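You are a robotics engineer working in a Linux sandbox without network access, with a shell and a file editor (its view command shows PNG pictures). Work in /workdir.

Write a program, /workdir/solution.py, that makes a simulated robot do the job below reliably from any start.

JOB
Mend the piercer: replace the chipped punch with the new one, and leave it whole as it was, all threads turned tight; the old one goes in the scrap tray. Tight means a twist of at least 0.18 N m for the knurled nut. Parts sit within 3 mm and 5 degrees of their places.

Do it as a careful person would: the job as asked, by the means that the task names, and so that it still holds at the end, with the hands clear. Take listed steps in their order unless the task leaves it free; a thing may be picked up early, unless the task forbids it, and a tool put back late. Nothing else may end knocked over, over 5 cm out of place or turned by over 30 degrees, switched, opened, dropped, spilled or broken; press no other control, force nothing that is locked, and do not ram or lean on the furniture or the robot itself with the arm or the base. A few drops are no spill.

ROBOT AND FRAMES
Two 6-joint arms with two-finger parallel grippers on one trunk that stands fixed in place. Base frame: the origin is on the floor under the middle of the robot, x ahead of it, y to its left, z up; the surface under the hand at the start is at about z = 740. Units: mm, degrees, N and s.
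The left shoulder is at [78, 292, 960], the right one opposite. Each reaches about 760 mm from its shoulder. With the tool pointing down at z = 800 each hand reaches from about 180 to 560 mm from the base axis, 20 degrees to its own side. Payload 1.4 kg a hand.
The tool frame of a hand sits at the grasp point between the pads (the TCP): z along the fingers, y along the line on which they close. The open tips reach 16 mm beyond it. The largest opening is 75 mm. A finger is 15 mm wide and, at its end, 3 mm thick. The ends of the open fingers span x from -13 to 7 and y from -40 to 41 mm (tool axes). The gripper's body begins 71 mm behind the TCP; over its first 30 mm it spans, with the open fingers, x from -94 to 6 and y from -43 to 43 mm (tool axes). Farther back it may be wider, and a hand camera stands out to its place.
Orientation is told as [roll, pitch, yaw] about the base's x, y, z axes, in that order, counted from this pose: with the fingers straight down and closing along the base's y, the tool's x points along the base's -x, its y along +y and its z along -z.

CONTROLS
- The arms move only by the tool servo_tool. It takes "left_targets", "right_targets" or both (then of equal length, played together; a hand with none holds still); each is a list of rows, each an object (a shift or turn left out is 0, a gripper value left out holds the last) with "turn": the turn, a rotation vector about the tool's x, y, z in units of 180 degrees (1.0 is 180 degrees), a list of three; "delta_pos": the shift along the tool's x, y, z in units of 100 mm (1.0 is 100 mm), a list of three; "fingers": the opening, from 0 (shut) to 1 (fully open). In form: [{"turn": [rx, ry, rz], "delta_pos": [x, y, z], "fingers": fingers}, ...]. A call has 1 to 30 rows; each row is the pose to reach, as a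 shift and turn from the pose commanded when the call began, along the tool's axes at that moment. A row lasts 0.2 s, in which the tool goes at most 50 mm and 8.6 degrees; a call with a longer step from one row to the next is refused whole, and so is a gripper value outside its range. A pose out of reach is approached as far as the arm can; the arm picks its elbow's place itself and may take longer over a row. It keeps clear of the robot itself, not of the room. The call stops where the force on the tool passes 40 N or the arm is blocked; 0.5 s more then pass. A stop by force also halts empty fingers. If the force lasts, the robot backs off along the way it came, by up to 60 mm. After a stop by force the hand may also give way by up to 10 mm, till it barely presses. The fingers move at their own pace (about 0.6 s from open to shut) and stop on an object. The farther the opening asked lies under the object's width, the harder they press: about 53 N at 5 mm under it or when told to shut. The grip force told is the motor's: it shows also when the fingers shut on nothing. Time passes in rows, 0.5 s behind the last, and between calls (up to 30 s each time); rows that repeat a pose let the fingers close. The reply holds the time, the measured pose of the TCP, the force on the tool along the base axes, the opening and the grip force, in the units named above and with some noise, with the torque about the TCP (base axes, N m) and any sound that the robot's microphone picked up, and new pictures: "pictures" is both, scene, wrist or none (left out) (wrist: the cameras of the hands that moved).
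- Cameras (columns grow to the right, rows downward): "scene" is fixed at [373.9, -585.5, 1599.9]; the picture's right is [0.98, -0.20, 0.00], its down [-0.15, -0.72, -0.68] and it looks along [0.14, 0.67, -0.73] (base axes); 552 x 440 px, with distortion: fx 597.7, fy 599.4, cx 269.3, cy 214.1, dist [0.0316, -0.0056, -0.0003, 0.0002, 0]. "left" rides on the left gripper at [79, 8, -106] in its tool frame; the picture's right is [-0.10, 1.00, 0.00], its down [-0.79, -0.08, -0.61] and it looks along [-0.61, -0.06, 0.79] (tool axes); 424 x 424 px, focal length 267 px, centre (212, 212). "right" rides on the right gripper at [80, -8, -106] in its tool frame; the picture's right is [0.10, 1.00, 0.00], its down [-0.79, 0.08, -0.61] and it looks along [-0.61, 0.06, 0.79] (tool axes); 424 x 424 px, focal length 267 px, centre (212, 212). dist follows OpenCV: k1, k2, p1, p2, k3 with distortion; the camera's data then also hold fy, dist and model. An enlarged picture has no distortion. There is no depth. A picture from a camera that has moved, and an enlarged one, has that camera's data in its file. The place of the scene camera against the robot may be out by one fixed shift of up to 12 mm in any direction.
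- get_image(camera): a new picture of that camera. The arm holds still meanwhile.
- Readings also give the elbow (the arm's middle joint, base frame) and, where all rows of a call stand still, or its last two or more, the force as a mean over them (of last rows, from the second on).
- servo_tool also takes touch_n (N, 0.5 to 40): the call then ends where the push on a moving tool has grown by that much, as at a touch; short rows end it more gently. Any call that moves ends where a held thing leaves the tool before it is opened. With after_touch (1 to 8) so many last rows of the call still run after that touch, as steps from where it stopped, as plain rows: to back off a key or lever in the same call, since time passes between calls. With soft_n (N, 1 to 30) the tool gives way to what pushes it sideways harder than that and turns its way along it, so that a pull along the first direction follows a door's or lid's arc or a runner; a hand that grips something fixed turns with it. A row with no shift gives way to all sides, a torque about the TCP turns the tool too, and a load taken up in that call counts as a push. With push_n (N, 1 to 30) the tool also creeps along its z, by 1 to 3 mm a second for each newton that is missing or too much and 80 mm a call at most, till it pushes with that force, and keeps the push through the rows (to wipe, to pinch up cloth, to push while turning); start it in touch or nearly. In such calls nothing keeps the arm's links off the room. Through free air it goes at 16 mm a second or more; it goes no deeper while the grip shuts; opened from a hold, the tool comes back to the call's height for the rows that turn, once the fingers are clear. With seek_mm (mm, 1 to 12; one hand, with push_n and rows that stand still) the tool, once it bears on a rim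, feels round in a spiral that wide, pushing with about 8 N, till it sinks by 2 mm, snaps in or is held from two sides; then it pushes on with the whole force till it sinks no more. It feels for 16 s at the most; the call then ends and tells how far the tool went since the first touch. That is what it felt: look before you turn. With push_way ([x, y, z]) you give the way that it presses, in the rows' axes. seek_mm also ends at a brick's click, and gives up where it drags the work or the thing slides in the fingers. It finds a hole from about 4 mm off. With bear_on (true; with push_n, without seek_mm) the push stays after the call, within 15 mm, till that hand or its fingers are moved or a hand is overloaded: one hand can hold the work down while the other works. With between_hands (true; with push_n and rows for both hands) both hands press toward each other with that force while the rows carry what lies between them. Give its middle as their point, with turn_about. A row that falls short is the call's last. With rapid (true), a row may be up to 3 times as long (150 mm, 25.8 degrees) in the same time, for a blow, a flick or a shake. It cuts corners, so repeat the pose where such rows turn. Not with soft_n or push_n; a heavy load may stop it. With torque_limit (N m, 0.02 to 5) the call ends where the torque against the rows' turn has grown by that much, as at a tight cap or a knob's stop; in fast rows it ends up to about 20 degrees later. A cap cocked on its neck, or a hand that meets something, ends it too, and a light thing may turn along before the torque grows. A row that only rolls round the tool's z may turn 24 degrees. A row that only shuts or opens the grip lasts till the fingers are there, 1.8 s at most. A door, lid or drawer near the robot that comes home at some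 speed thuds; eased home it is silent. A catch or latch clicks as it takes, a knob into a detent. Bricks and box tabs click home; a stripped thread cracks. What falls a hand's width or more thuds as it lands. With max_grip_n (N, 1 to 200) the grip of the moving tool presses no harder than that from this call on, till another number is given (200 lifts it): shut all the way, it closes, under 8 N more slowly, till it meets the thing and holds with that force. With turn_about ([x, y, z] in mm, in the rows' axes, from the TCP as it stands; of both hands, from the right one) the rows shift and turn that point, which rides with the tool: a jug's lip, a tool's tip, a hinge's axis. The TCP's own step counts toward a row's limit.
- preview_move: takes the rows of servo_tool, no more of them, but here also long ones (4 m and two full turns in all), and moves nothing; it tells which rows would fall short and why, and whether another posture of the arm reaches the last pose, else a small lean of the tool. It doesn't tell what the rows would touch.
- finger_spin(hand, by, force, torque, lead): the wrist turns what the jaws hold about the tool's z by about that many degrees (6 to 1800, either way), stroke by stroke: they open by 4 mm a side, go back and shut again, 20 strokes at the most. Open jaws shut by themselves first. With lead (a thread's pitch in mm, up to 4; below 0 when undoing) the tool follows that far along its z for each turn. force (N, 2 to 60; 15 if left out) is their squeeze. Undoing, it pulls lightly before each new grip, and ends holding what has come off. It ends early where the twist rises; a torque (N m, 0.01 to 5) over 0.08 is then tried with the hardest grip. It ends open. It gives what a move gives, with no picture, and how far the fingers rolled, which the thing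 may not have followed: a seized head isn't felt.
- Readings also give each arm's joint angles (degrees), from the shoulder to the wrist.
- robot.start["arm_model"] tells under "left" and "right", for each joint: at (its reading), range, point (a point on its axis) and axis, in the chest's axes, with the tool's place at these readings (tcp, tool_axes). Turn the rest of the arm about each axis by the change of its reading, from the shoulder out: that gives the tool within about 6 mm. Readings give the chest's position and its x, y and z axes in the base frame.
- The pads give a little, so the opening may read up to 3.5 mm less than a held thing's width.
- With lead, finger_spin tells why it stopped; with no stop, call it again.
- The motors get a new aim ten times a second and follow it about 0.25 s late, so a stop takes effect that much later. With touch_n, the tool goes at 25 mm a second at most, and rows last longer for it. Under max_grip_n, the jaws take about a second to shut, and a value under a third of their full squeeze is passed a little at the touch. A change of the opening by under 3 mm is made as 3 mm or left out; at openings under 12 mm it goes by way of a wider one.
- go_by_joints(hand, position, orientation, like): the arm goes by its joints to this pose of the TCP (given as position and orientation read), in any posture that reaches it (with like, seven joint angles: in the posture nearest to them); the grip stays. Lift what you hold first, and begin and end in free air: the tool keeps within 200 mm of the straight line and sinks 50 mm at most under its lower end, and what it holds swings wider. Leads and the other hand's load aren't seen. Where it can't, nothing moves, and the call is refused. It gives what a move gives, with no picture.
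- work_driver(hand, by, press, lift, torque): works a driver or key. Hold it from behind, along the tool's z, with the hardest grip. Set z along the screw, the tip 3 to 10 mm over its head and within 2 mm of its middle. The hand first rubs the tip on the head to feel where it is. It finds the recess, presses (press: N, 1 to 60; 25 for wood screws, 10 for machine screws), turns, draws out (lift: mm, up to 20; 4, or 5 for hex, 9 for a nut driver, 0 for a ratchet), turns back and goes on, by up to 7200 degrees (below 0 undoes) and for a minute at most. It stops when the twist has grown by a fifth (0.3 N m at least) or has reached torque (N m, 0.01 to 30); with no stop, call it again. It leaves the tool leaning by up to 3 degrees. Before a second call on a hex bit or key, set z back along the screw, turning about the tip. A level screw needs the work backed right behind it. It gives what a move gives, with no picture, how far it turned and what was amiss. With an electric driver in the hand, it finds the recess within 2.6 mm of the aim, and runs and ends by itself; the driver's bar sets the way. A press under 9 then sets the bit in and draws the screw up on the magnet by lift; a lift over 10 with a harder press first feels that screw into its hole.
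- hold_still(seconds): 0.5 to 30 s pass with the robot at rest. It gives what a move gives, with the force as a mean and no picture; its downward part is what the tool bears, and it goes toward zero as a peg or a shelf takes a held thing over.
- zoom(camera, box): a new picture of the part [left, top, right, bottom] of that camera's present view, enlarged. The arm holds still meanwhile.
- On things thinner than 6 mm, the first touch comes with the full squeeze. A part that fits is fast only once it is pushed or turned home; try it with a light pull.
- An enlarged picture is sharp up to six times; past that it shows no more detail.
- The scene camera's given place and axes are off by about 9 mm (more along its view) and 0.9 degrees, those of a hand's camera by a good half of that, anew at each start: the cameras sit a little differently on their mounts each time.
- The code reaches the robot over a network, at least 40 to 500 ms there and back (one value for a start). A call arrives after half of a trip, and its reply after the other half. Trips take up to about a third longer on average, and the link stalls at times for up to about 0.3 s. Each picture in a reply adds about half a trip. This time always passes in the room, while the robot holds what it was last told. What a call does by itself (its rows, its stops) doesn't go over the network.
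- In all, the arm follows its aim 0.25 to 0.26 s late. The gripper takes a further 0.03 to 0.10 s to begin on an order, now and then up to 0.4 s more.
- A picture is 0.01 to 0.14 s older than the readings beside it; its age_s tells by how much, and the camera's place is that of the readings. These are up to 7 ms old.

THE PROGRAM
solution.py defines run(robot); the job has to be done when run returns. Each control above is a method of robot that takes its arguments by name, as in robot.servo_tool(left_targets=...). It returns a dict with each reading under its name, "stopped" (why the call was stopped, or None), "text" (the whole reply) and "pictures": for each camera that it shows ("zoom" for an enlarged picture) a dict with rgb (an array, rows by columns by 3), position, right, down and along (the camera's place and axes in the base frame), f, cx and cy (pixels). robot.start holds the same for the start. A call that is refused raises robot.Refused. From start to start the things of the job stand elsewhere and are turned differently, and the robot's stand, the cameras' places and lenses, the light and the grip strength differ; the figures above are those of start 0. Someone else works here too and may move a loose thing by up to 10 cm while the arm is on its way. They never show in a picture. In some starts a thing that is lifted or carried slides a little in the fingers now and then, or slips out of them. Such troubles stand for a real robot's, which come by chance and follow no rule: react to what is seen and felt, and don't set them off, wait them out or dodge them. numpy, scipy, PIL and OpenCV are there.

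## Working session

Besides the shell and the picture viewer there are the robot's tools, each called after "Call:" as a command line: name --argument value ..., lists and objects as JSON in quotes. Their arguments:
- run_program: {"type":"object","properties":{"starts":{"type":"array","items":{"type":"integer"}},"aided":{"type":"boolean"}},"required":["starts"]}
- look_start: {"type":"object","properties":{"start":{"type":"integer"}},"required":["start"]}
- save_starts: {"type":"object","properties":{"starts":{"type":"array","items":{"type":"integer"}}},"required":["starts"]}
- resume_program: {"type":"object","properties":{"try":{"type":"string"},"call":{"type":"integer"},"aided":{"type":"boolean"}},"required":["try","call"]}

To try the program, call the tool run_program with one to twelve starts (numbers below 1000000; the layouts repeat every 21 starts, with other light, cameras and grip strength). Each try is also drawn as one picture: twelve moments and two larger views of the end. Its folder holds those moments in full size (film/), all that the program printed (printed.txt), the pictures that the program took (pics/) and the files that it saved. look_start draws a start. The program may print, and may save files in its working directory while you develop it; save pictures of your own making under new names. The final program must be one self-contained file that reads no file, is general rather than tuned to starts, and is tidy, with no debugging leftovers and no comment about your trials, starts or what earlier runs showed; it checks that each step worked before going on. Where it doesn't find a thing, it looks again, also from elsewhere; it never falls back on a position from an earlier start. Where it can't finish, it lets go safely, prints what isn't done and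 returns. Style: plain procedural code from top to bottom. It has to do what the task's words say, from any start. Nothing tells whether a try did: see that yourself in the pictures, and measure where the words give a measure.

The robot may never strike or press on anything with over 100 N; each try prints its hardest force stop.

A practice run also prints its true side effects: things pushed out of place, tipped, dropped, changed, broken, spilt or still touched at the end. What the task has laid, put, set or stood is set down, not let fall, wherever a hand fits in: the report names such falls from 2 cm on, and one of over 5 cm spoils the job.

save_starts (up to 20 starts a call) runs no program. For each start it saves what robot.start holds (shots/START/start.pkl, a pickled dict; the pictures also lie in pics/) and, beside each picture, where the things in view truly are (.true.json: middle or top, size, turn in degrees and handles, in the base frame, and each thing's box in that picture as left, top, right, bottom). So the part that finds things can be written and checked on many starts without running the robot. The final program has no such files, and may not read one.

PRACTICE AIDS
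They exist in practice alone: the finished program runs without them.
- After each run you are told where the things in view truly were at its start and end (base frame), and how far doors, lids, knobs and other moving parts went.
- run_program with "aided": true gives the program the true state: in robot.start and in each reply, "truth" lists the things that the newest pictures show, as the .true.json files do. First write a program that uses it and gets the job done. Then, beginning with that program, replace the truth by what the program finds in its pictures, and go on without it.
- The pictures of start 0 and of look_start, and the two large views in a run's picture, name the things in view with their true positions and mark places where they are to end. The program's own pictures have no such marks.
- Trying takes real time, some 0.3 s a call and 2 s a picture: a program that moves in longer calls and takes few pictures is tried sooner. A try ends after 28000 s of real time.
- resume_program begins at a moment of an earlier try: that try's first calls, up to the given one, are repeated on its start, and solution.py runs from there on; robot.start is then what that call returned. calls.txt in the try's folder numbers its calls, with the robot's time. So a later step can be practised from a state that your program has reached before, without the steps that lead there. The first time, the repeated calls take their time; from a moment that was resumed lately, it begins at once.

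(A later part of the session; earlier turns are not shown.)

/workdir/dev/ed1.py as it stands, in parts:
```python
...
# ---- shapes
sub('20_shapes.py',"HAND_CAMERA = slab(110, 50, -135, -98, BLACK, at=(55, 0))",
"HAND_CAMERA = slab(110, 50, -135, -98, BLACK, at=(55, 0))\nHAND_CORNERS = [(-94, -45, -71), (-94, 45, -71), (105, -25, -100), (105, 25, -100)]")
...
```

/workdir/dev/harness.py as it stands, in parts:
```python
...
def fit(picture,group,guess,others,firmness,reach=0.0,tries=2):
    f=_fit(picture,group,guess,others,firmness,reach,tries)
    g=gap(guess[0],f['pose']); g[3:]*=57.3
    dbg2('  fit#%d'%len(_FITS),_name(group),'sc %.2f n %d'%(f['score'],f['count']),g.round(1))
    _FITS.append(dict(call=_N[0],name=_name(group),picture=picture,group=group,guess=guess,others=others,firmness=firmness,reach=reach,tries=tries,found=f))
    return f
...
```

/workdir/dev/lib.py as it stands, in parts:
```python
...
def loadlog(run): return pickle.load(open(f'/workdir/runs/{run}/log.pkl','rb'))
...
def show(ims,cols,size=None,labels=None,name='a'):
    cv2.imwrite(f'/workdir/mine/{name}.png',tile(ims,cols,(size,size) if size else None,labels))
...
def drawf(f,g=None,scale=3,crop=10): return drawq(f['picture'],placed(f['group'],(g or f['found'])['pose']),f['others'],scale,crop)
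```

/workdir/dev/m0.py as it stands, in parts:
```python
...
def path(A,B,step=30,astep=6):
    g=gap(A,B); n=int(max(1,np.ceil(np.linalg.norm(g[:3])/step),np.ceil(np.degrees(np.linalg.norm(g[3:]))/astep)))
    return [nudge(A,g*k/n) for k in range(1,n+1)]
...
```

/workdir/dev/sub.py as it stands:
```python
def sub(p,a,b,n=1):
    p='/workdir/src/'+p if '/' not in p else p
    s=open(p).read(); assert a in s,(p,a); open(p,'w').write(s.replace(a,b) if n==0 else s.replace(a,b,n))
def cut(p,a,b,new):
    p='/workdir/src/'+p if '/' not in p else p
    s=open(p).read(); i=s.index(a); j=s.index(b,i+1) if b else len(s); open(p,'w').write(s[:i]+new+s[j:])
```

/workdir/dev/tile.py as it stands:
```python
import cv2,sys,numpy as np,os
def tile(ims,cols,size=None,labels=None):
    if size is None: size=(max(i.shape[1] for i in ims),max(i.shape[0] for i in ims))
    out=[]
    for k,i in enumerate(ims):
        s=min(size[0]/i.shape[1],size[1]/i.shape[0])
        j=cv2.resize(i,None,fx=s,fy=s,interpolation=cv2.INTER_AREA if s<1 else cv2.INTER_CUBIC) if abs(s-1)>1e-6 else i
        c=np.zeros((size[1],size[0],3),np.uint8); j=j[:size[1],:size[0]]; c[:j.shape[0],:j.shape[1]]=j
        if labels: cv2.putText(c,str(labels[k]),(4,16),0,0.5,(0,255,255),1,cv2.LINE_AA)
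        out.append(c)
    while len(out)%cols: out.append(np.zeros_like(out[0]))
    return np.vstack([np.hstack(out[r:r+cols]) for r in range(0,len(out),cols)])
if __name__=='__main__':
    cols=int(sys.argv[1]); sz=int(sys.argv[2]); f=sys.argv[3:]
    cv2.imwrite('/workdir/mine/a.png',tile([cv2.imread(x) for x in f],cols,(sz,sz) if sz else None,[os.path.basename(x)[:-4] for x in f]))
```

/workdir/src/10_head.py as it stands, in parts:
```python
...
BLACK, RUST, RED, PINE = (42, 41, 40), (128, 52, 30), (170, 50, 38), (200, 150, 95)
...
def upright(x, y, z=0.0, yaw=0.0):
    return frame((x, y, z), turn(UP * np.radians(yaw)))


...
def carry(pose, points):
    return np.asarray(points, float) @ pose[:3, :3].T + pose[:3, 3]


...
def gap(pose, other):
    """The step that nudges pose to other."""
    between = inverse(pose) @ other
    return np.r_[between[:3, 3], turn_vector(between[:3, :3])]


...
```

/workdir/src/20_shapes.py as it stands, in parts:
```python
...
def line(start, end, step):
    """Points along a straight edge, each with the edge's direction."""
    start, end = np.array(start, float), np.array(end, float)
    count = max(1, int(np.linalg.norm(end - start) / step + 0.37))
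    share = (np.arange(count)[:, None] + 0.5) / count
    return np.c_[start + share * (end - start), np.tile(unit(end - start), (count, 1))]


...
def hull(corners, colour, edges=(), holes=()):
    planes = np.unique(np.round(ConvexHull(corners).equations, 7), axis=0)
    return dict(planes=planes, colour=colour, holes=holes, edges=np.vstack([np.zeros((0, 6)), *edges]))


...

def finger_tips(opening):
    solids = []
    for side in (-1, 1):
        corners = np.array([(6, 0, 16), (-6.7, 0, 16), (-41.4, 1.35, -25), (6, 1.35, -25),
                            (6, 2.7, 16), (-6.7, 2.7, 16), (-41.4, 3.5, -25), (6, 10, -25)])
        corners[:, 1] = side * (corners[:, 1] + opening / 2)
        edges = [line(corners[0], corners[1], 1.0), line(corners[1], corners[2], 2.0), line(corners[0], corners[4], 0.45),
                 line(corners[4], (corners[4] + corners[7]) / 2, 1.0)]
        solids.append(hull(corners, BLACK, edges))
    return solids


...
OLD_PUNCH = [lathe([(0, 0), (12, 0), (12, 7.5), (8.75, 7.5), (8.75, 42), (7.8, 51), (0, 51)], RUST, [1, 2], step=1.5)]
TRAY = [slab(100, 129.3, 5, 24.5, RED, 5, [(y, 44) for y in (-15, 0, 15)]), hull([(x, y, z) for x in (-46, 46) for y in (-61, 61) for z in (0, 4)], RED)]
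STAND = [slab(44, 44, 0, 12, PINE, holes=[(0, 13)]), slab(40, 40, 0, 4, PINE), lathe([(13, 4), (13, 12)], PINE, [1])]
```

```bash
cd /workdir && cat src/80_nuts* src/90_run* dev/harness.py dev/mk.sh dev/e31.py dev/lib.py dev/a24.py
```

```text
# ---------------------------------------------------------------- the nuts

def on_stud(nut, yaw, height=0.0):
    return upright(*nut['seat'][:2, 3], nut['pose'][2, 3] + height, yaw)


def plan_strokes(nut):
    """The hand and the ends of its swing for turning a nut on its stud; the nut gets the grip for that."""
    points, best = edge_points(standing(nut)), (-np.inf,)
    points = points[points[:, 2] > PLATE_TOP + 2]
    for hand in HANDS:
        for tilt in range(5, 41, 5):
            yaws = heading(hand, nut['seat'][:3, 3]) + np.arange(-90, 91, 10)
            eases = [ease(hand, on_stud(nut, yaw) @ inverse(grip_of(nut, tilt)), nut['width'] + SPARE, points, 40) for yaw in yaws]
            for low, high in zip(*np.triu_indices(len(yaws), 3)):
                least = min(eases[low:high + 1])
                best = max(best, (min(1.5 * least, 0.3 + 0.7 * least) * (high - low + 3) - tilt / 8, hand, tilt, yaws[low], yaws[high]))
    _, hand, tilt, low, high = best
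    nut['grip'] = grip_of(nut, tilt)
    dbg('strokes', hand, tilt, round(low), round(high), [round(posture(hand, on_stud(nut, y) @ inverse(nut['grip']))[1]) for y in (low, high)])
    return hand, low, high


def reach_nut(nut, clockwise):
    """Brings a hand round a nut on its stud; gives the hand and the yaws at which its strokes start and end.

    The plan is made again after a look from above the nut, as that shows how far the arm truly reaches.
    """
    for again in (False, True):
        hand, low, high = plan_strokes(nut)
        start, end = (high, low) if clockwise else (low, high)
        nut['pose'] = on_stud(nut, start)
        if not again:
            travel(hand, nut['pose'] @ inverse(nut['grip']), nut['width'] + SPARE)
            look(hand)
    reach_for(hand, nut, nut['grip'])
    return hand, start, end


def pinch(hand, nut, force):
    set_fingers(hand, 0, max_grip_n=force)
    if abs(opening(hand) - nut['width']) > 5:
        set_fingers(hand, nut['width'] + SPARE)
        raise Missed('the fingers have not got the %s' % nut['name'])


def swing(hand, nut, start, end, height=0.0):
    """Turns the hand, and the nut in it, from one yaw to another."""
    yaws = np.linspace(start, end, 1 + int(np.ceil(abs(end - start) / 7.5)))[1:]
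    follow(hand, [on_stud(nut, yaw, height) @ inverse(nut['grip']) for yaw in yaws], trust=0)


def swing_back(hand, nut, start, end):
    """Opens the fingers and turns them round the nut for a new grip."""
    set_fingers(hand, nut['width'] + SPARE)
    yaws = np.linspace(start, end, 1 + int(np.ceil(abs(end - start) / 7.5)))[1:]
    path = [on_stud(nut, yaw, min(16, 3 * k)) for k, yaw in enumerate(yaws)] + [on_stud(nut, end, z) for z in (16, 12, 8, 4, 0)]
    follow(hand, [pose @ inverse(nut['grip']) for pose in path], trust=0.4)
    nut['pose'] = on_stud(nut, end)
    close_in(hand, nut, nut['grip'], 3.0)


def twist(hand):
    """The torque with which the hand turns clockwise about its fingers."""
    return -np.dot(now['reading'][hand + '_wrist_torque'], read_pose(hand)[:3, 2])


def unscrew(nut):
    """Turns a nut off its thread and lifts it on the stud; gives the hand that holds it."""
    hand, start, end = reach_nut(nut, False)
    for k in range(70):
        pinch(hand, nut, 200 if nut['pose'][2, 3] < PLATE_TOP + 1 else 40)
        swing(hand, nut, start, end)
        if nut['pose'][2, 3] > THREAD_TOP - 2:
            pose, before = on_stud(nut, end), tool_pose(hand)
            move(hand, raised(pose, 15) @ inverse(nut['grip']), stride=3, trust=0)
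            dbg2('pulled', k, nut['pose'][2, 3], tool_pose(hand)[2, 3] - before[2, 3], opening(hand))
            if tool_pose(hand)[2, 3] - before[2, 3] > 7 and opening(hand) > nut['width'] - 4:
                dbg('off after', k, nut['pose'][2, 3])
                nut['pose'] = tool_pose(hand) @ inverse(before) @ pose
                shut_on(hand, nut, nut['grip'])
                return hand
        swing_back(hand, nut, end, start)
    raise Stuck('the %s does not come off' % nut['name'])


def tighten(hand, nut, start, end):
    """Turns a nut on in small steps with the hardest grip; says whether the twist has shown it to be tight."""
    pinch(hand, nut, 200)
    twists = [twist(hand)]
    for yaw in np.arange(start, end + 3, -4):
        swing(hand, nut, yaw, yaw - 4)
        twists.append(twist(hand))
        nut['pose'] = on_stud(nut, yaw - 4)
        if twists[-1] > 0.45 or np.sum(np.array(twists) > 0.32) >= 3:
            dbg('tight', nut['pose'][2, 3], np.array(twists))
            return True
    dbg('not tight', nut['pose'][2, 3], np.array(twists))
    return False


def screw_on(nut):
    """Runs a nut down its stud and tightens it."""
    hand, start, end = reach_nut(nut, True)
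    heights, hard = [np.inf, np.inf], False
    for _ in range(70):
        heights.append(nut['pose'][2, 3])
        stalled = heights[-1] > heights[-3] - 0.3
        if heights[-1] < PLATE_TOP + 2 and (hard or stalled):
            if tighten(hand, nut, start, end):
                relax(hand)
                set_fingers(hand, nut['width'] + SPARE)
                dbg('heights', np.array(heights[2:]))
                return
        else:
            pinch(hand, nut, 40 if stalled else 25)
            swing(hand, nut, start, end, -8 if stalled else -2)
            hard = twist(hand) > 0.14
            dbg2('twist', twist(hand))
        swing_back(hand, nut, end, start)
    raise Stuck('the %s does not go tight' % nut['name'])


# ---------------------------------------------------------------- the job

def take(thing, destination):
    """Takes hold of a thing and gives the hand that has it.

    If no grip suits both ends, because of the reach or of the way that it lies, the thing is bound for a halfway place first.
    """
    locate(thing)
    thing['bound for'] = destination
    if thing['solids'] is NUT and thing['place'] == 'holder':
        return unscrew(thing)
    lean, plans = lean_of(thing['pose']), []
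    ways = [stood_up, laid_ready, laid_down] if thing['round'] and lean > 1 else [aside] * int(thing['pose'][0, 3] > -70)
    for way in [destination] * int(destination is not on_the_holder or not thing['round'] or lean < 25) + ways:
        plans.append((*plan_move(thing, way(thing)), way))
        if plans[-1][0] > 0.1:
            break
    value, hand, grip, thing['pose'], thing['bound for'] = max(plans, key=lambda plan: plan[0])
    tool = thing['pose'] @ inverse(grip)
    dbg('plan', thing['name'], thing['bound for'].__name__, np.array([plan[0] for plan in plans]), hand, 'lean %.0f tilt %.0f yaw %.0f' % (lean, np.degrees(np.arcsin(-tool[2, 0])), yaw_of(tool)))
    if posture(hand, tool)[0] < -8:
        raise Missed('the %s is out of reach' % thing['name'])
    reach_for(hand, thing, grip)
    shut_on(hand, thing, grip)
    return hand


def bring(thing, destination):
    """Brings a thing to a destination, and begins anew wherever it is missed or lost."""
    for _ in range(16):
        try:
            hand = next((hand for hand in HANDS if now[hand]['held'] is thing), None) or take(thing, destination)
            if put(hand, thing, thing['bound for']) and thing['bound for'] is destination:
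                return
        except Missed as trouble:
            dbg('MISSED', trouble)
            thing['place'] = None
    raise Stuck('the %s could not be brought to its place' % thing['name'])


def fasten(nut):
    for _ in range(5):
        locate(nut)
        if nut['place'] != 'holder':
            bring(nut, on_the_holder)
        try:
            return screw_on(nut)
        except Missed as trouble:
            dbg('MISSED', trouble)
            nut['place'] = None
    raise Stuck('the %s could not be screwed on' % nut['name'])


def scrap(punch):
    """Sees to it that the old punch is in the tray, whatever has been moved meanwhile."""
    tray = now['things']['tray']
    for _ in range(3):
        punch['place'] = tray['place'] = None
        locate(tray)
        locate(punch)
        if (np.abs(extent(punch, inverse(tray['pose']) @ punch['pose'])) < (52, 67, 66)).all():
            return
        bring(punch, in_the_tray)
    raise Stuck('the chipped punch does not stay in the tray')


def add_thing(name, solids, place, pose, **traits):
    """Notes a thing. Its yaws and tumbles are the ways it may lie; the fingers take it at its waist and reach past that by the bite."""
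    now['things'][name] = {'name': name, 'solids': solids, 'points': edge_points([(solids, np.eye(4))]), 'place': place, 'pose': pose,
                           'round': False, 'yaws': [0], 'tumbles': [np.eye(3)], 'heights': [0], 'near seat': place == 'holder', **traits}


def know_things():
    pocket, block = upright(0, 0, POCKET_FLOOR), upright(0, 0, BLOCK_TOP)
    rolls = [tipped(0, 0), tipped(0, 180)] + [tipped(yaw, lean) for lean, step in ((93, 18), (50, 30), (125, 45)) for yaw in range(0, 360, step)]
    skews = [turn(np.radians(skew)) for skew in itertools.product((0, -14, 14), (0, -25, 25, 60, -60), (0, -9, 9))]
    punch = dict(round=True, tumbles=rolls, width=17.6, waist=30, bite=8, weight=1.1, seat=pocket, play=1, rim=BLOCK_TOP)
    add_thing('tray', TRAY, None, upright(30, 200), yaws=range(-90, 90, 12))
    add_thing('stand', STAND, None, upright(30, -200), yaws=range(-45, 45, 15))
    add_thing('new punch', NEW_PUNCH, None, upright(30, -200), aside=-150, **punch)
    add_thing('chipped punch', OLD_PUNCH, 'holder', pocket, aside=150, **punch)
    add_thing('plate', PLATE, 'holder', block, yaws=range(-90, 90, 5), tumbles=skews, width=44, waist=5, bite=3.5, weight=5.3,
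              seat=block, play=1, rim=PUNCH_TOP, aside=0)
    for side, y in zip(('right', 'left'), STUDS):
        add_thing(side + ' nut', NUT, 'holder', upright(0, y, PLATE_TOP), round=True, tumbles=rolls, width=26, waist=10, bite=6, weight=0.4,
                  seat=upright(0, y, THREAD_TOP), play=0.2, rim=STUD_TOP, aside=1.85 * y, heights=[0, -3.5, -7])


def set_up(robot):
    now.update(robot=robot, reading=robot.start, things={})
    know_things()
    for hand in HANDS:
        set_up_arm(hand, robot.start)
        lens = robot.start['pictures'][hand]
        now[hand].update(lens=lens, camera=camera_in_tool(hand, lens), calibrated=False, sighted=False, parked=False, bench=upright(500, 0, 752),
                         doubt=np.diag(np.r_[np.radians([1.5, 3, 3, 4, 2, 2]), 40, 40, 6, np.radians(10)] ** 2))


def look_round():
    for hand in HANDS:
        survey(hand)
        travel(hand, view_pose(hand, 30, 190 * side_of(hand)))
        review(hand, look(hand))
    locate(now['things']['tray'])
    locate(now['things']['new punch'])


def withdraw():
    """Sets down whatever is still held, and takes both hands away."""
    for hand in HANDS:
        try:
            if now[hand]['held'] and not put(hand, now[hand]['held'], aside):
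                set_down(hand, now[hand]['held'], aside(now[hand]['held'])[0])
                let_go(hand, 'loose')
        except Missed as trouble:
            print('While letting go:', trouble)
    for hand in HANDS:
        park(hand)


def run(robot):
    set_up(robot)
    things = now['things']
    steps = [('find the parts', look_round),
             ('take the right nut off', bring, things['right nut'], aside),
             ('take the left nut off', bring, things['left nut'], aside),
             ('take the plate off', bring, things['plate'], aside),
             ('put the chipped punch in the tray', bring, things['chipped punch'], in_the_tray),
             ('fit the new punch', bring, things['new punch'], on_the_holder),
             ('put the plate on', bring, things['plate'], on_the_holder),
             ('screw the left nut on tight', fasten, things['left nut']),
             ('screw the right nut on tight', fasten, things['right nut']),
             ('check that the chipped punch is in the tray', scrap, things['chipped punch'])]
    try:
        while steps:
            steps[0][1](*steps[0][2:])
            steps.pop(0)
        print('The piercer is mended.')
    except (Stuck, Missed, robot.Refused) as trouble:
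        print('Stopped: %s. Not done: %s.' % (trouble, '; '.join(step[0] for step in steps)))
    withdraw()

# ======== dev harness
import pickle as _pk, copy as _cp, traceback as _tb, sys as _sys, time as _time
_T0=_time.time(); _LOG=[]; _OUT=open('log.txt','w'); _N=[0]; _SNAP={}; _TRUTH={}; _DROP=[]
np.set_printoptions(precision=2,suppress=True,linewidth=220)
def dbg(*a):
    print('[%d t%.0f w%.0f]'%(_N[0],now['reading']['t'] if 'reading' in now else 0,_time.time()-_T0),*a,file=_OUT,flush=True); dbg2(*a)
_OUT2=open('all.txt','w')
def dbg2(*a): print('[%d]'%_N[0],*a,file=_OUT2,flush=True)
def snapshot(name=''): pass
class _Spy:
    def __init__(s,r): s._r=r; s.start=r.start; s.Refused=r.Refused
    def __getattr__(s,n):
        f=getattr(s._r,n)
        def g(**kw):
            inj=False
            if n=='servo_tool' and _DROP:
                h='left' if 'left_targets' in kw else 'right'; rows=kw[h+'_targets']; t=now[h]['held']
                if t and _DROP[0]<len(rows):
                    k=_DROP.pop(); rows=rows[:k+3]; inj=True
                    kw[h+'_targets']=rows[:k]+[{**x,'fingers':(t['width']+7)/75} for x in rows[k:]+rows[-1:]]+[{**rows[-1],'fingers':0}]*3
                    kw[h+'_targets']=kw[h+'_targets'][-30:] if len(kw[h+'_targets'])<=30 else kw[h+'_targets'][:29]+[{**kw[h+'_targets'][28],'fingers':0}]
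                elif t: _DROP[0]-=len(rows)
            r=f(**kw); _N[0]+=1
            if inj:
                r=dict(f(**{h+'_targets':[{'fingers':0}]})); _N[0]+=1; r['stopped']='injected drop of '+t['name']; now['reading']=r
                dbg('DROP',t['name'],(tool_pose(h)@t['grip'])[:3,3])
            if r.get('stopped'): dbg('STOPPED',n,r['stopped'])
            extra=[l for l in r['text'].split('\n') if l and not l.startswith(('t:','left_','right_','chest','left joints','right joints','taken','stops so far','stopped in')) and 'an f, cx' not in l]
            if extra: dbg('TEXT',str(extra)[:260])
            _LOG.append((n,{k:v for k,v in kw.items() if not k.endswith('targets')},{k:v for k,v in r.items() if k not in('pictures','text')}))
            if r.get('truth'): _TRUTH['last']=r['truth']
            return r
        return g
def draw(picture,things,others=(),scale=2):
    im=cv2.resize(picture['rgb'][:,:,::-1],None,fx=scale,fy=scale,interpolation=cv2.INTER_CUBIC)
    pts,_,_=visible_edges(picture,things,list(others))
    for p in (project(picture,pts)+0.5)*scale-0.5: cv2.circle(im,(int(p[0]*16),int(p[1]*16)),12,(0,255,0),-1,cv2.LINE_AA,4)
    return im
_fit=fit; _FITS=[]
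def _name(group):
    for k,v in globals().items():
        if v is group[0][0] and k.isupper(): return k
    return 'other'
def fit(picture,group,guess,others,firmness,reach=0.0,tries=2):
    f=_fit(picture,group,guess,others,firmness,reach,tries)
    g=gap(guess[0],f['pose']); g[3:]*=57.3
    dbg2('  fit#%d'%len(_FITS),_name(group),'sc %.2f n %d'%(f['score'],f['count']),g.round(1))
    _FITS.append(dict(call=_N[0],name=_name(group),picture=picture,group=group,guess=guess,others=others,firmness=firmness,reach=reach,tries=tries,found=f))
    return f
def _wrap(body):
    def run(robot):
        try: body(_Spy(robot))
        except Exception: _tb.print_exc(file=_OUT); print('EXC',_tb.format_exc().strip().split('\n')[-1][:150])
        _pk.dump(dict(log=_LOG,fits=_FITS,snap=_SNAP),open('log.pkl','wb')); _OUT.flush()
    return run
_search=search
def search(hand,picture,thing):
    _SNAP[_N[0],thing['name']]=dict(hand=hand,picture=picture,now=_cp.deepcopy({k:v for k,v in now.items() if k!='robot' and k!='reading'}),reading={k:v for k,v in now['reading'].items() if k!='pictures'})
    for t in _SNAP[_N[0],thing['name']]['now']['things'].values(): t.pop('bound for',0)
    tr=_TRUTH.get('last'); _SNAP[_N[0],thing['name']]['truth']=tr
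    _search(hand,picture,thing)
    if tr and thing['name'] not in('stand','tray'):
        L=tr if isinstance(tr,list) else tr['things']; o=[t for t in L if t['name']=='punch holder']
        if o: _TRUTH['o']=np.r_[o[0]['centre'][:2],752]
        dbg('   truth',[(np.round(np.array(t['centre'])-_TRUTH.get('o',0)).tolist(),t['yaw'],t['tilt']) for t in L if t['name'].split()[-1]==thing['name'].split()[-1] and ('punch' not in t['name'] or t['name']==thing['name'])])
#!/bin/bash
# mk.sh [experiment]: builds solution.py
cd /workdir; if [ -z "$1" ]; then cat src/*.py > solution.py; else cat src/*.py dev/harness.py dev/base.py dev/$1.py > solution.py; fi; python3 -m py_compile solution.py
_run=run; _put=put; _HAD=set(); _RNG=[]
def put(hand,thing,destination):
    key=thing['name'],destination.__name__
    if key not in _HAD and destination in (aside,on_the_holder,in_the_tray) and _RNG[0].random()<0.7: _DROP[:]=[int(_RNG[0].integers(3,30))]
    _HAD.add(key)
    try: return _put(hand,thing,destination)
    finally: _DROP[:]=[]
def body(robot):
    _RNG.append(np.random.default_rng(int(abs(robot.start['left_position'][0])*10+abs(robot.start['right_force'][0])*1000)))
    _run(robot); state(); print('t=%.0f calls=%d'%(now['reading']['t'],_N[0]))
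run=_wrap(body)
import sys,glob,json,pickle,os
sys.path.insert(0,'/workdir/dev')
exec(''.join(open(f).read() for f in sorted(glob.glob('/workdir/src/*.py'))))
from tile import tile
np.set_printoptions(precision=2,suppress=True,linewidth=220)
def loadpic(p):
    d=json.load(open(p[:-4]+'.json')); d['rgb']=cv2.imread(p)[:,:,::-1].copy(); return d
def loadlog(run): return pickle.load(open(f'/workdir/runs/{run}/log.pkl','rb'))
def draw(picture,things,others=(),scale=2,size=12):
    im=cv2.resize(picture['rgb'][:,:,::-1],None,fx=scale,fy=scale,interpolation=cv2.INTER_CUBIC)
    pts,_,_=visible_edges(picture,things,list(others))
    for p in (project(picture,pts)+0.5)*scale-0.5: cv2.circle(im,(int(p[0]*16),int(p[1]*16)),size,(0,255,0),-1,cv2.LINE_AA,4)
    return im
def show(ims,cols,size=None,labels=None,name='a'):
    cv2.imwrite(f'/workdir/mine/{name}.png',tile(ims,cols,(size,size) if size else None,labels))
def all_points(things):
    return np.vstack([carry(pose,outline(s,inverse(pose)[:3,3])[:,:3]) for s,pose in things])
def bundle(items,G,free,iters=5,prior=2.0,widths=(2.5,1.5,1.0)):
    """items: dicts picture, model(G)->group, pose, others(G), firmness"""
    G=dict(G); G0=dict(G)
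    for it in range(iters):
        A=np.eye(len(free))/prior**2; b=np.array([G0[k]-G[k] for k in free])/prior**2; scs=[]; cache={}
        def M(model,k):
            if (id(model),k) not in cache: cache[id(model),k]=model(G if k is None else {**G,k:G[k]+0.002})
            return cache[id(model),k]
        for item in items:
            pic=item['picture']; group=M(item['model'],None); F=item.get('firmness',firm(30,30,30,6,6,6)); oth=item.get('others',[])
            f=snap(pic,group,item['pose'],oth,item['pose'],F,widths); T=item['pose']=f['pose']; scs.append(f['score'])
            pts,nrm,con=visible_edges(pic,placed(group,T),oth); P=all_points(placed(group,T))
            idx=np.array([np.argmin(((P-p)**2).sum(1)) for p in pts])
            px=project(pic,pts); off,st=nearby_edges(smooth(pic,0.7),px,nrm,con,2.5*widths[0]+1)
            wd=widths[0] if it<iters-2 else widths[-1]
            m=st*np.exp(-0.5*(off/wd)**2); w=m/(m.sum(1,keepdims=True)+0.15); r=(w*off).sum(1)/(w.sum(1)+1e-9); w=w.sum(1)
            bs=np.c_[nrm,-(nrm*pts[:,:2]).sum(1)/pts[:,2]]*(pic['f']/pts[:,2:])@T[:3,:3]
            Jp=np.c_[bs,np.cross(carry(inverse(T),pts),bs)]; Jg=[]
            for k in free:
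                Pk=all_points(placed(M(item['model'],k),T))
                Jg.append(((project(pic,Pk[idx])-px)*nrm).sum(1)/0.002 if len(Pk)==len(P) else 0*r)
            Jg=np.array(Jg).T; s=np.sqrt(w)[:,None]; Jp=Jp*s;Jg=Jg*s;r=r*s[:,0]
            Q=np.eye(len(r))-Jp@np.linalg.solve(Jp.T@Jp+F,Jp.T)
            A+=Jg.T@Q@Jg; b+=Jg.T@Q@r
        d=np.linalg.solve(A,b)
        for k,x in zip(free,d): G[k]+=np.clip(x,-1,1)
        print(it,'%.3f'%np.mean(scs),{k:round(float(G[k]),2) for k in free})
    print('sd',dict(zip(free,np.sqrt(np.diag(np.linalg.inv(A))).round(2))))
    return G
def dbg(*a): pass
def dbg2(*a): pass
def snapshot(*a): pass
def drawq(picture,things,others=(),scale=3,crop=None):
    im=cv2.resize(picture['rgb'][:,:,::-1],None,fx=scale,fy=scale,interpolation=cv2.INTER_CUBIC)
    g=min(3,130/np.median(im)); im=np.clip(im*g,0,255).astype(np.uint8)
    pts,n,c=visible_edges(picture,things,list(others)); px=project(picture,pts)
    off,st=nearby_edges(smooth(picture,0.7),px,n,c,3.5); m=(st*np.exp(-0.5*off**2)).max(1)
    for p,q in zip((px+0.5)*scale-0.5,m): cv2.circle(im,(int(p[0]*16),int(p[1]*16)),18,(0,255,0) if q>0.6 else (255,255,0) if q>0.3 else (0,0,255),-1,cv2.LINE_AA,4)
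    if crop:
        a=np.maximum((px.min(0)-crop)*scale,0).astype(int); b=((px.max(0)+crop)*scale).astype(int); im=im[a[1]:b[1],a[0]:b[0]]
    return im
def refit(f): return fit(f['picture'],f['group'],f['guess'],f['others'],f['firmness'],f['reach'],f['tries'])
def drawf(f,g=None,scale=3,crop=10): return drawq(f['picture'],placed(f['group'],(g or f['found'])['pose']),f['others'],scale,crop)
exec(open('/workdir/dev/lib.py').read())
def tray(G):
    solids=[hull([(x,y,z) for x in (-G['bx'],G['bx']) for y in (-G['by'],G['by']) for z in (0,4)],RED)]
    for sx,sy in ((1,0),(-1,0),(0,1),(0,-1)):
        def bar(x,y,z,cut): return [(sx*x+sy*s*(x-cut),sy*y+sx*s*(y-cut),z) for s in (-1,1)]
        bars=[(G['x'],G['y'],G['h']),(G['x']-G['t'],G['y']-G['t'],G['h']),(G['bx'],G['by'],0),(G['bx']-G['t'],G['by']-G['t'],4)]
        solids.append(hull([p for b in bars for p in bar(*b,0)],RED,[line(*bar(*b,8),4.1) for b in bars]))
    return [(solids,np.eye(4))]
items=[]
for s in (0,3,5,7,11,13,19,10):
    F=[f for f in loadlog(f'024_start{s}')['fits'] if f['name']=='TRAY' and f['found']['score']>0.6 and f['found']['count']>80]
    for f in F[:1]+F[len(F)//2:][:1]+F[-1:]: items.append(dict(picture=f['picture'],model=tray,pose=f['found']['pose'],others=f['others'],firmness=firm(4,4,1,.5,.5,2)))
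G=bundle(items,dict(x=50,y=64.7,h=24.5,t=3,bx=48,by=63),['x','y','h','t','bx','by'],6,widths=(3,2,1.0))
show([drawq(i['picture'],placed(tray(G),i['pose']),i['others'],3,8) for i in items[::6]],4,380)
```

```bash
cd /workdir && cat dev/sub.py dev/dr.py dev/base.py dev/full.py; python3 - <<'E'
import pickle
L=pickle.load(open('/workdir/runs/024_start7/log.pkl','rb'))
k=list(L['snap'])
print(len(k),k[:12])
s=L['snap'][k[-1]]
print(s['truth'] if isinstance(s['truth'],list) else s['truth'].keys())
E
```

```text
def sub(p,a,b,n=1):
    p='/workdir/src/'+p if '/' not in p else p
    s=open(p).read(); assert a in s,(p,a); open(p,'w').write(s.replace(a,b) if n==0 else s.replace(a,b,n))
def cut(p,a,b,new):
    p='/workdir/src/'+p if '/' not in p else p
    s=open(p).read(); i=s.index(a); j=s.index(b,i+1) if b else len(s); open(p,'w').write(s[:i]+new+s[j:])
import sys,re
run=sys.argv[1]
for s in sys.argv[2:]:
    print('==',s); out=[]; seen=False; lasttruth=''
    for l in open(f'/workdir/runs/{run}_start{s}/log.txt'):
        m=re.match(r'\[(\d+) [^]]*\] *(.*)',l)
        if not m: continue
        c,t=m.groups(); t=re.sub(r'(\d+)\.\d*(?=[\] ,])',lambda m:m.group(0) if m.group(1)=='0' else m.group(1),t); t=re.sub(r' +',' ',t).replace('[ ','[').replace(' ]',']')
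        for a,b in (('chipped punch','old'),('new punch','new'),('right nut','Rn'),('left nut','Ln'),('the ',''),('; commanded pose is now measured one',''),('servo_tool stopped in ','')): t=t.replace(a,b)
        if t.startswith('DROP') or 'left tool' in t: out.append('\n %s %s'%(c,t)); seen=True
        elif not seen: continue
        elif t.startswith('truth'):
            if t!=lasttruth: out.append('T'+t[6:].replace(', ',',')); lasttruth=t
        elif t.startswith('search') and 'stand' not in t and 'tray' not in t:
            p=t.split(); 
            if float(p[2])>0.4: out.append('S%s %s'%(p[2],t[t.index('at [')+3:]))
        elif t.startswith('on seat') and float(t.split()[3])>0.4: out.append('seat'+t.split()[3])
        elif t.startswith('plan'): out.append('%s:'%c+' '.join(t.split()[2:]))
        elif t.startswith('MISSED') and 'slipped' not in t: out.append('!'+t[7:].replace('is not where it was','gone').replace('is out of reach','far'))
        elif t.startswith('STOPPED') and 'injected' not in t or t.startswith('TEXT'): out.append(t[:50])
        elif t.startswith('put'): out.append('put')
    for line in ' | '.join(out).split('\n'):
        if line.strip(): print(line[:int(__import__('os').environ.get('W',330))])
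def err(hand,goal):
    e=outer_gap(goal,tool_pose(hand)); e[3:]*=57.3; return e.round(1)
def state():
    for t in now['things'].values(): dbg('  ',t['name'],t['place'],t['pose'][:3,3],'yaw %.0f lean %.1f'%(yaw_of(t['pose']),lean_of(t['pose'])))
_run=run
def body(robot):
    _run(robot); state(); print('t=%.0f calls=%d'%(now['reading']['t'],_N[0]))
run=_wrap(body)
29 [(11, 'tray'), (19, 'stand'), (25, 'new punch'), (36, 'stand'), (153, 'right nut'), (318, 'plate'), (359, 'plate'), (399, 'plate'), (440, 'plate'), (481, 'plate'), (522, 'plate'), (563, 'plate')]
[{'name': 'thin punch', 'centre': [507.0, 59.0, 792.0], 'size': [24.0, 24.0, 56.0], 'yaw': -90.0, 'tilt': 0, 'foot_top_z': [764.0, 820.0]}, {'name': 'thin punch', 'centre': [507.0, -13.0, 792.0], 'size': [24.0, 24.0, 56.0], 'yaw': -90.0, 'tilt': 0, 'foot_top_z': [764.0, 820.0]}, {'name': 'new punch', 'centre': [622.0, -152.0, 780.0], 'size': [24.0, 24.0, 56.0], 'yaw': 146.0, 'tilt': 0, 'foot_top_z': [752.0, 808.0]}, {'name': 'retainer plate', 'centre': [399.0, 23.0, 757.0], 'size': [196.0, 44.0, 10.0], 'yaw': -90.0, 'tilt': 180, 'foot_top_z': [752.0, 762.0]}, {'name': 'knurled nut', 'centre': [398.0, 182.0, 759.0], 'size': [26.0, 26.0, 15.0], 'yaw': 0.0, 'tilt': 0, 'foot_top_z': [752.0, 767.0]}, {'name': 'knurled nut', 'centre': [401.0, -137.0, 759.0], 'size': [26.0, 26.0, 15.0], 'yaw': -20.0, 'tilt': 0, 'foot_top_z': [752.0, 767.0]}, {'name': 'chipped punch', 'centre': [431.0, 85.0, 762.0], 'size': [24.0, 24.0, 56.0], 'yaw': 14.0, 'tilt': 95, 'foot_top_z': [744.0, 781.0]}, {'name': 'scrap tray', 'top': [534.0, 226.0, 756.0], 'size': [90.0, 120.0], 'yaw': 90.0}, {'name': 'scrap tray', 'centre': [534.0, 226.0, 764.0], 'size': [100.0, 130.0, 25.0], 'yaw': -90.0, 'tilt': 0, 'foot_top_z': [752.0, 777.0]}, {'name': 'punch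 holder', 'centre': [507.0, 23.0, 775.0], 'size': [210.0, 80.0, 46.0], 'yaw': -90.0, 'tilt': 0, 'foot_top_z': [752.0, 798.0]}, {'name': 'repair board', 'centre': [484.0, 21.0, 746.0], 'size': [560.0, 300.0, 12.0], 'yaw': -90.0, 'tilt': 0, 'foot_top_z': [740.0, 752.0]}, {'name': 'repair leaflet', 'centre': [781.0, 91.0, 873.0], 'size': [420.0, 193.0, 265.0], 'yaw': -82.0, 'tilt': 0, 'foot_top_z': [740.0, 1005.0]}, {'name': 'folded work shirt', 'centre': [490.0, 546.0, 769.0], 'size': [286.0, 372.0, 20.0], 'yaw': -89.0, 'tilt': 0, 'foot_top_z': [760.0, 779.0]}, {'name': 'punch stand', 'centre': [544.0, -179.0, 758.0], 'size': [44.0, 44.0, 12.0], 'yaw': -90.0, 'tilt': 0, 'foot_top_z': [752.0, 764.0]}, {'name': 'folded work shirt', 'centre': [507.0, 551.0, 749.0], 'size': [286.0, 372.0, 20.0], 'yaw': -91.0, 'tilt': 0, 'foot_top_z': [736.0, 762.0]}]
```

```bash
cd /workdir && python3 - <<'E'
import sys; sys.path.insert(0,'dev')
from sub import *
cut('20_shapes.py','TRAY = [','STAND =','''TRAY = ([hull([(x, y, z) for x in (-46, 46) for y in (-61, 61) for z in (0, 4)], RED)]
        + [tray_wall(yaw, *size) for yaw, size in ((0, (50.3, 65.3)), (90, (65.3, 50.3)), (180, (50.3, 65.3)), (270, (65.3, 50.3)))])
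''')
sub('20_shapes.py','def finger_tips','''def tray_wall(yaw, out, half_length):
    bars = [carry(upright(0, 0, 0, yaw), [(out - inward, side * (half_length - inward), z) for side in (-1, 1)])
            for inward, z in ((0, 24), (2.9, 24), (1.7, 0), (4.6, 4))]
    return hull(np.vstack(bars), RED, [line(0.93 * a + 0.07 * b, 0.07 * a + 0.93 * b, 4.1) for a, b in bars])


def finger_tips''')
E
cat > dev/a25.py <<'E'
# tray search on start pictures / stored snaps: compare with truth
exec(open('/workdir/dev/lib.py').read())
import time
out=[]
for s in (0,3,5,7,11,13,19,10):
    L=loadlog(f'024_start{s}')
    F=[f for f in L['fits'] if f['name']=='TRAY']
    line_=[]
    for f in F[::max(1,len(F)//9)]:
        g=fit(f['picture'],[(TRAY,np.eye(4))],f['guess'],f['others'],f['firmness'],f['reach'],f['tries'])
        d=gap(f['found']['pose'],g['pose'])
        line_.append('%.2f>%.2f(n%d r%d d%.0f,%.0f)'%(f['found']['score'],g['score'],g['count'],f['reach'],np.linalg.norm(d[:3]),np.degrees(abs(d[5]))))
    print(s,len(F),' '.join(line_))
E
python3 dev/a25.py
```

```text
0 8 0.31>0.51(n188 r22 d18,0) 0.48>0.37(n188 r22 d46,0) 0.08>0.41(n188 r22 d9,17) 0.34>0.10(n251 r22 d23,0) 0.44>0.34(n214 r12 d2,0) 0.45>0.41(n229 r12 d1,0) 0.49>0.39(n252 r12 d1,0) 0.47>0.40(n238 r12 d17,0)
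3 5 0.50>0.50(n188 r22 d5,0) 0.49>0.40(n188 r22 d55,0) 0.09>0.41(n188 r22 d23,21) 0.50>0.49(n188 r22 d36,0) 0.55>0.36(n169 r12 d2,0)
5 8 0.08>0.48(n188 r22 d31,0) 0.49>0.34(n250 r22 d1,0) 0.17>0.21(n213 r22 d3,0) 0.35>0.43(n188 r22 d30,0) 0.55>0.53(n187 r12 d4,4) 0.46>0.31(n252 r12 d18,1) 0.56>0.36(n232 r12 d1,0) 0.54>0.36(n228 r12 d1,0)
7 9 0.38>0.49(n188 r22 d3,0) 0.51>0.38(n226 r22 d55,0) 0.27>0.40(n188 r22 d7,0) 0.40>0.48(n188 r22 d36,0) 0.46>0.36(n239 r12 d1,0) 0.60>0.36(n253 r12 d6,0) 0.60>0.34(n247 r12 d6,0) 0.44>0.28(n227 r12 d5,0) 0.49>0.35(n238 r12 d1,0)
11 8 0.79>0.64(n257 r22 d2,0) 0.80>0.73(n237 r12 d2,0) 0.78>0.74(n237 r12 d3,0) 0.74>0.71(n193 r12 d1,1) 0.86>0.75(n235 r12 d1,0) 0.77>0.74(n237 r12 d3,0) 0.73>0.72(n191 r12 d1,1) 0.86>0.75(n221 r12 d2,0)
13 7 0.79>0.69(n257 r22 d1,0) 0.84>0.79(n209 r12 d2,0) 0.88>0.82(n199 r12 d3,0) 0.42>0.46(n188 r22 d5,0) 0.49>0.37(n197 r22 d53,0) 0.07>0.37(n197 r22 d7,14) 0.80>0.69(n257 r22 d1,0)
19 7 0.42>0.42(n179 r22 d19,0) 0.47>0.33(n188 r22 d39,0) 0.08>0.10(n192 r22 d7,7) 0.46>0.42(n188 r22 d5,0) 0.46>0.47(n218 r12 d10,4) 0.45>0.42(n216 r12 d1,0) 0.51>0.41(n252 r12 d0,0)
10 6 0.46>0.49(n188 r22 d5,0) 0.49>0.43(n188 r22 d45,0) 0.09>0.41(n188 r22 d14,19) 0.50>0.50(n188 r22 d36,0) 0.54>0.46(n169 r12 d2,0) 0.49>0.41(n147 r12 d2,2)
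```

```bash
cd /workdir && grep -h "search tray" runs/024_start{0,3,5,7,10,19}/log.txt | cut -c1-140 | head -30; cat > dev/a26.py <<'E'
exec(open('/workdir/dev/lib.py').read())
ims=[]
for s in (0,3,5):
    L=loadlog(f'024_start{s}')
    F=[f for f in L['fits'] if f['name']=='TRAY']
    k=[k for k in L['snap'] if k[1]=='tray'][0]
    ims.append(L['snap'][k]['picture']['rgb'][:,:,::-1])
    for f in F[:3]: ims.append(drawf(f,crop=None,scale=1))
show(ims,4,380)
E
python3 dev/a26.py
```

```text
[13 t24 w24] search tray 0.31 from [ 50.83 207.7    0.  ] at [ 51.29 211.12   6.44] lean 0
[15 t26 w26] search tray 0.48 from [  5.38 205.84   0.  ] at [  8.96 186.11  35.24] lean 0
[17 t28 w28] search tray 0.08 from [ 46.14 244.17  -0.  ] at [ 53.74 226.26   4.25] lean 0
[19 t30 w30] search tray 0.34 from [ 30.41 199.89   0.  ] at [ 25.21 216.06  -9.97] lean 0
[13 t20 w23] search tray 0.5 from [ 52.31 206.43   0.  ] at [ 60.12 214.37  -5.37] lean 0
[15 t21 w25] search tray 0.49 from [  7.48 203.17   0.  ] at [  9.64 188.6   31.06] lean 0
[17 t23 w26] search tray 0.09 from [ 48.38 244.1    0.  ] at [ 67.94 229.35  15.26] lean 0
[19 t24 w27] search tray 0.5 from [ 30.32 202.05   0.  ] at [ 21.38 214.45  -4.7 ] lean 0
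[13 t18 w19] search tray 0.08 from [ 48.47 206.35   0.  ] at [ 34.2  210.9    6.47] lean 0
[15 t20 w20] search tray 0.49 from [  4.01 204.91   0.  ] at [  9.65 222.14  33.82] lean 0
[17 t21 w22] search tray 0.17 from [ 57.31 291.14 -12.  ] at [ 60.75 306.73   0.28] lean 0
[19 t23 w23] search tray 0.35 from [ 28.46 198.82   0.  ] at [ 16.06 192.36  10.16] lean 1
[13 t20 w26] search tray 0.38 from [ 53.68 203.93   0.  ] at [ 60.85 213.47  -5.85] lean 0
[15 t22 w28] search tray 0.51 from [  8.24 200.97   0.  ] at [ 10.25 187.44  31.34] lean 0
[17 t24 w30] search tray 0.27 from [ 45.02 242.62  -0.  ] at [ 47.89 217.28   9.64] lean 0
[19 t26 w31] search tray 0.4 from [ 31.39 199.68   0.  ] at [ 22.7  213.3   -6.28] lean 0
[13 t20 w23] search tray 0.46 from [ 55.93 208.13  -0.  ] at [ 60.19 214.71  -5.23] lean 0
[15 t22 w25] search tray 0.49 from [  9.96 204.76   0.  ] at [  9.56 188.52  32.43] lean 0
[17 t24 w26] search tray 0.09 from [ 45.63 242.86  -0.  ] at [ 40.16 224.69   2.71] lean 0
[19 t25 w28] search tray 0.5 from [ 32.03 199.3    0.  ] at [ 21.64 214.44  -4.32] lean 0
[13 t22 w26] search tray 0.42 from [ 47.94 206.78   0.  ] at [ 40.16 216.83  -9.12] lean 0
[15 t24 w28] search tray 0.47 from [  7.4  203.86   0.  ] at [  8.87 188.07  30.22] lean 0
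[17 t26 w30] search tray 0.08 from [ 41.36 244.83   0.  ] at [ 40.55 227.22  10.91] lean 0
[19 t28 w31] search tray 0.46 from [ 30.97 198.09   0.  ] at [ 24.1  216.62  -8.6 ] lean 0
```

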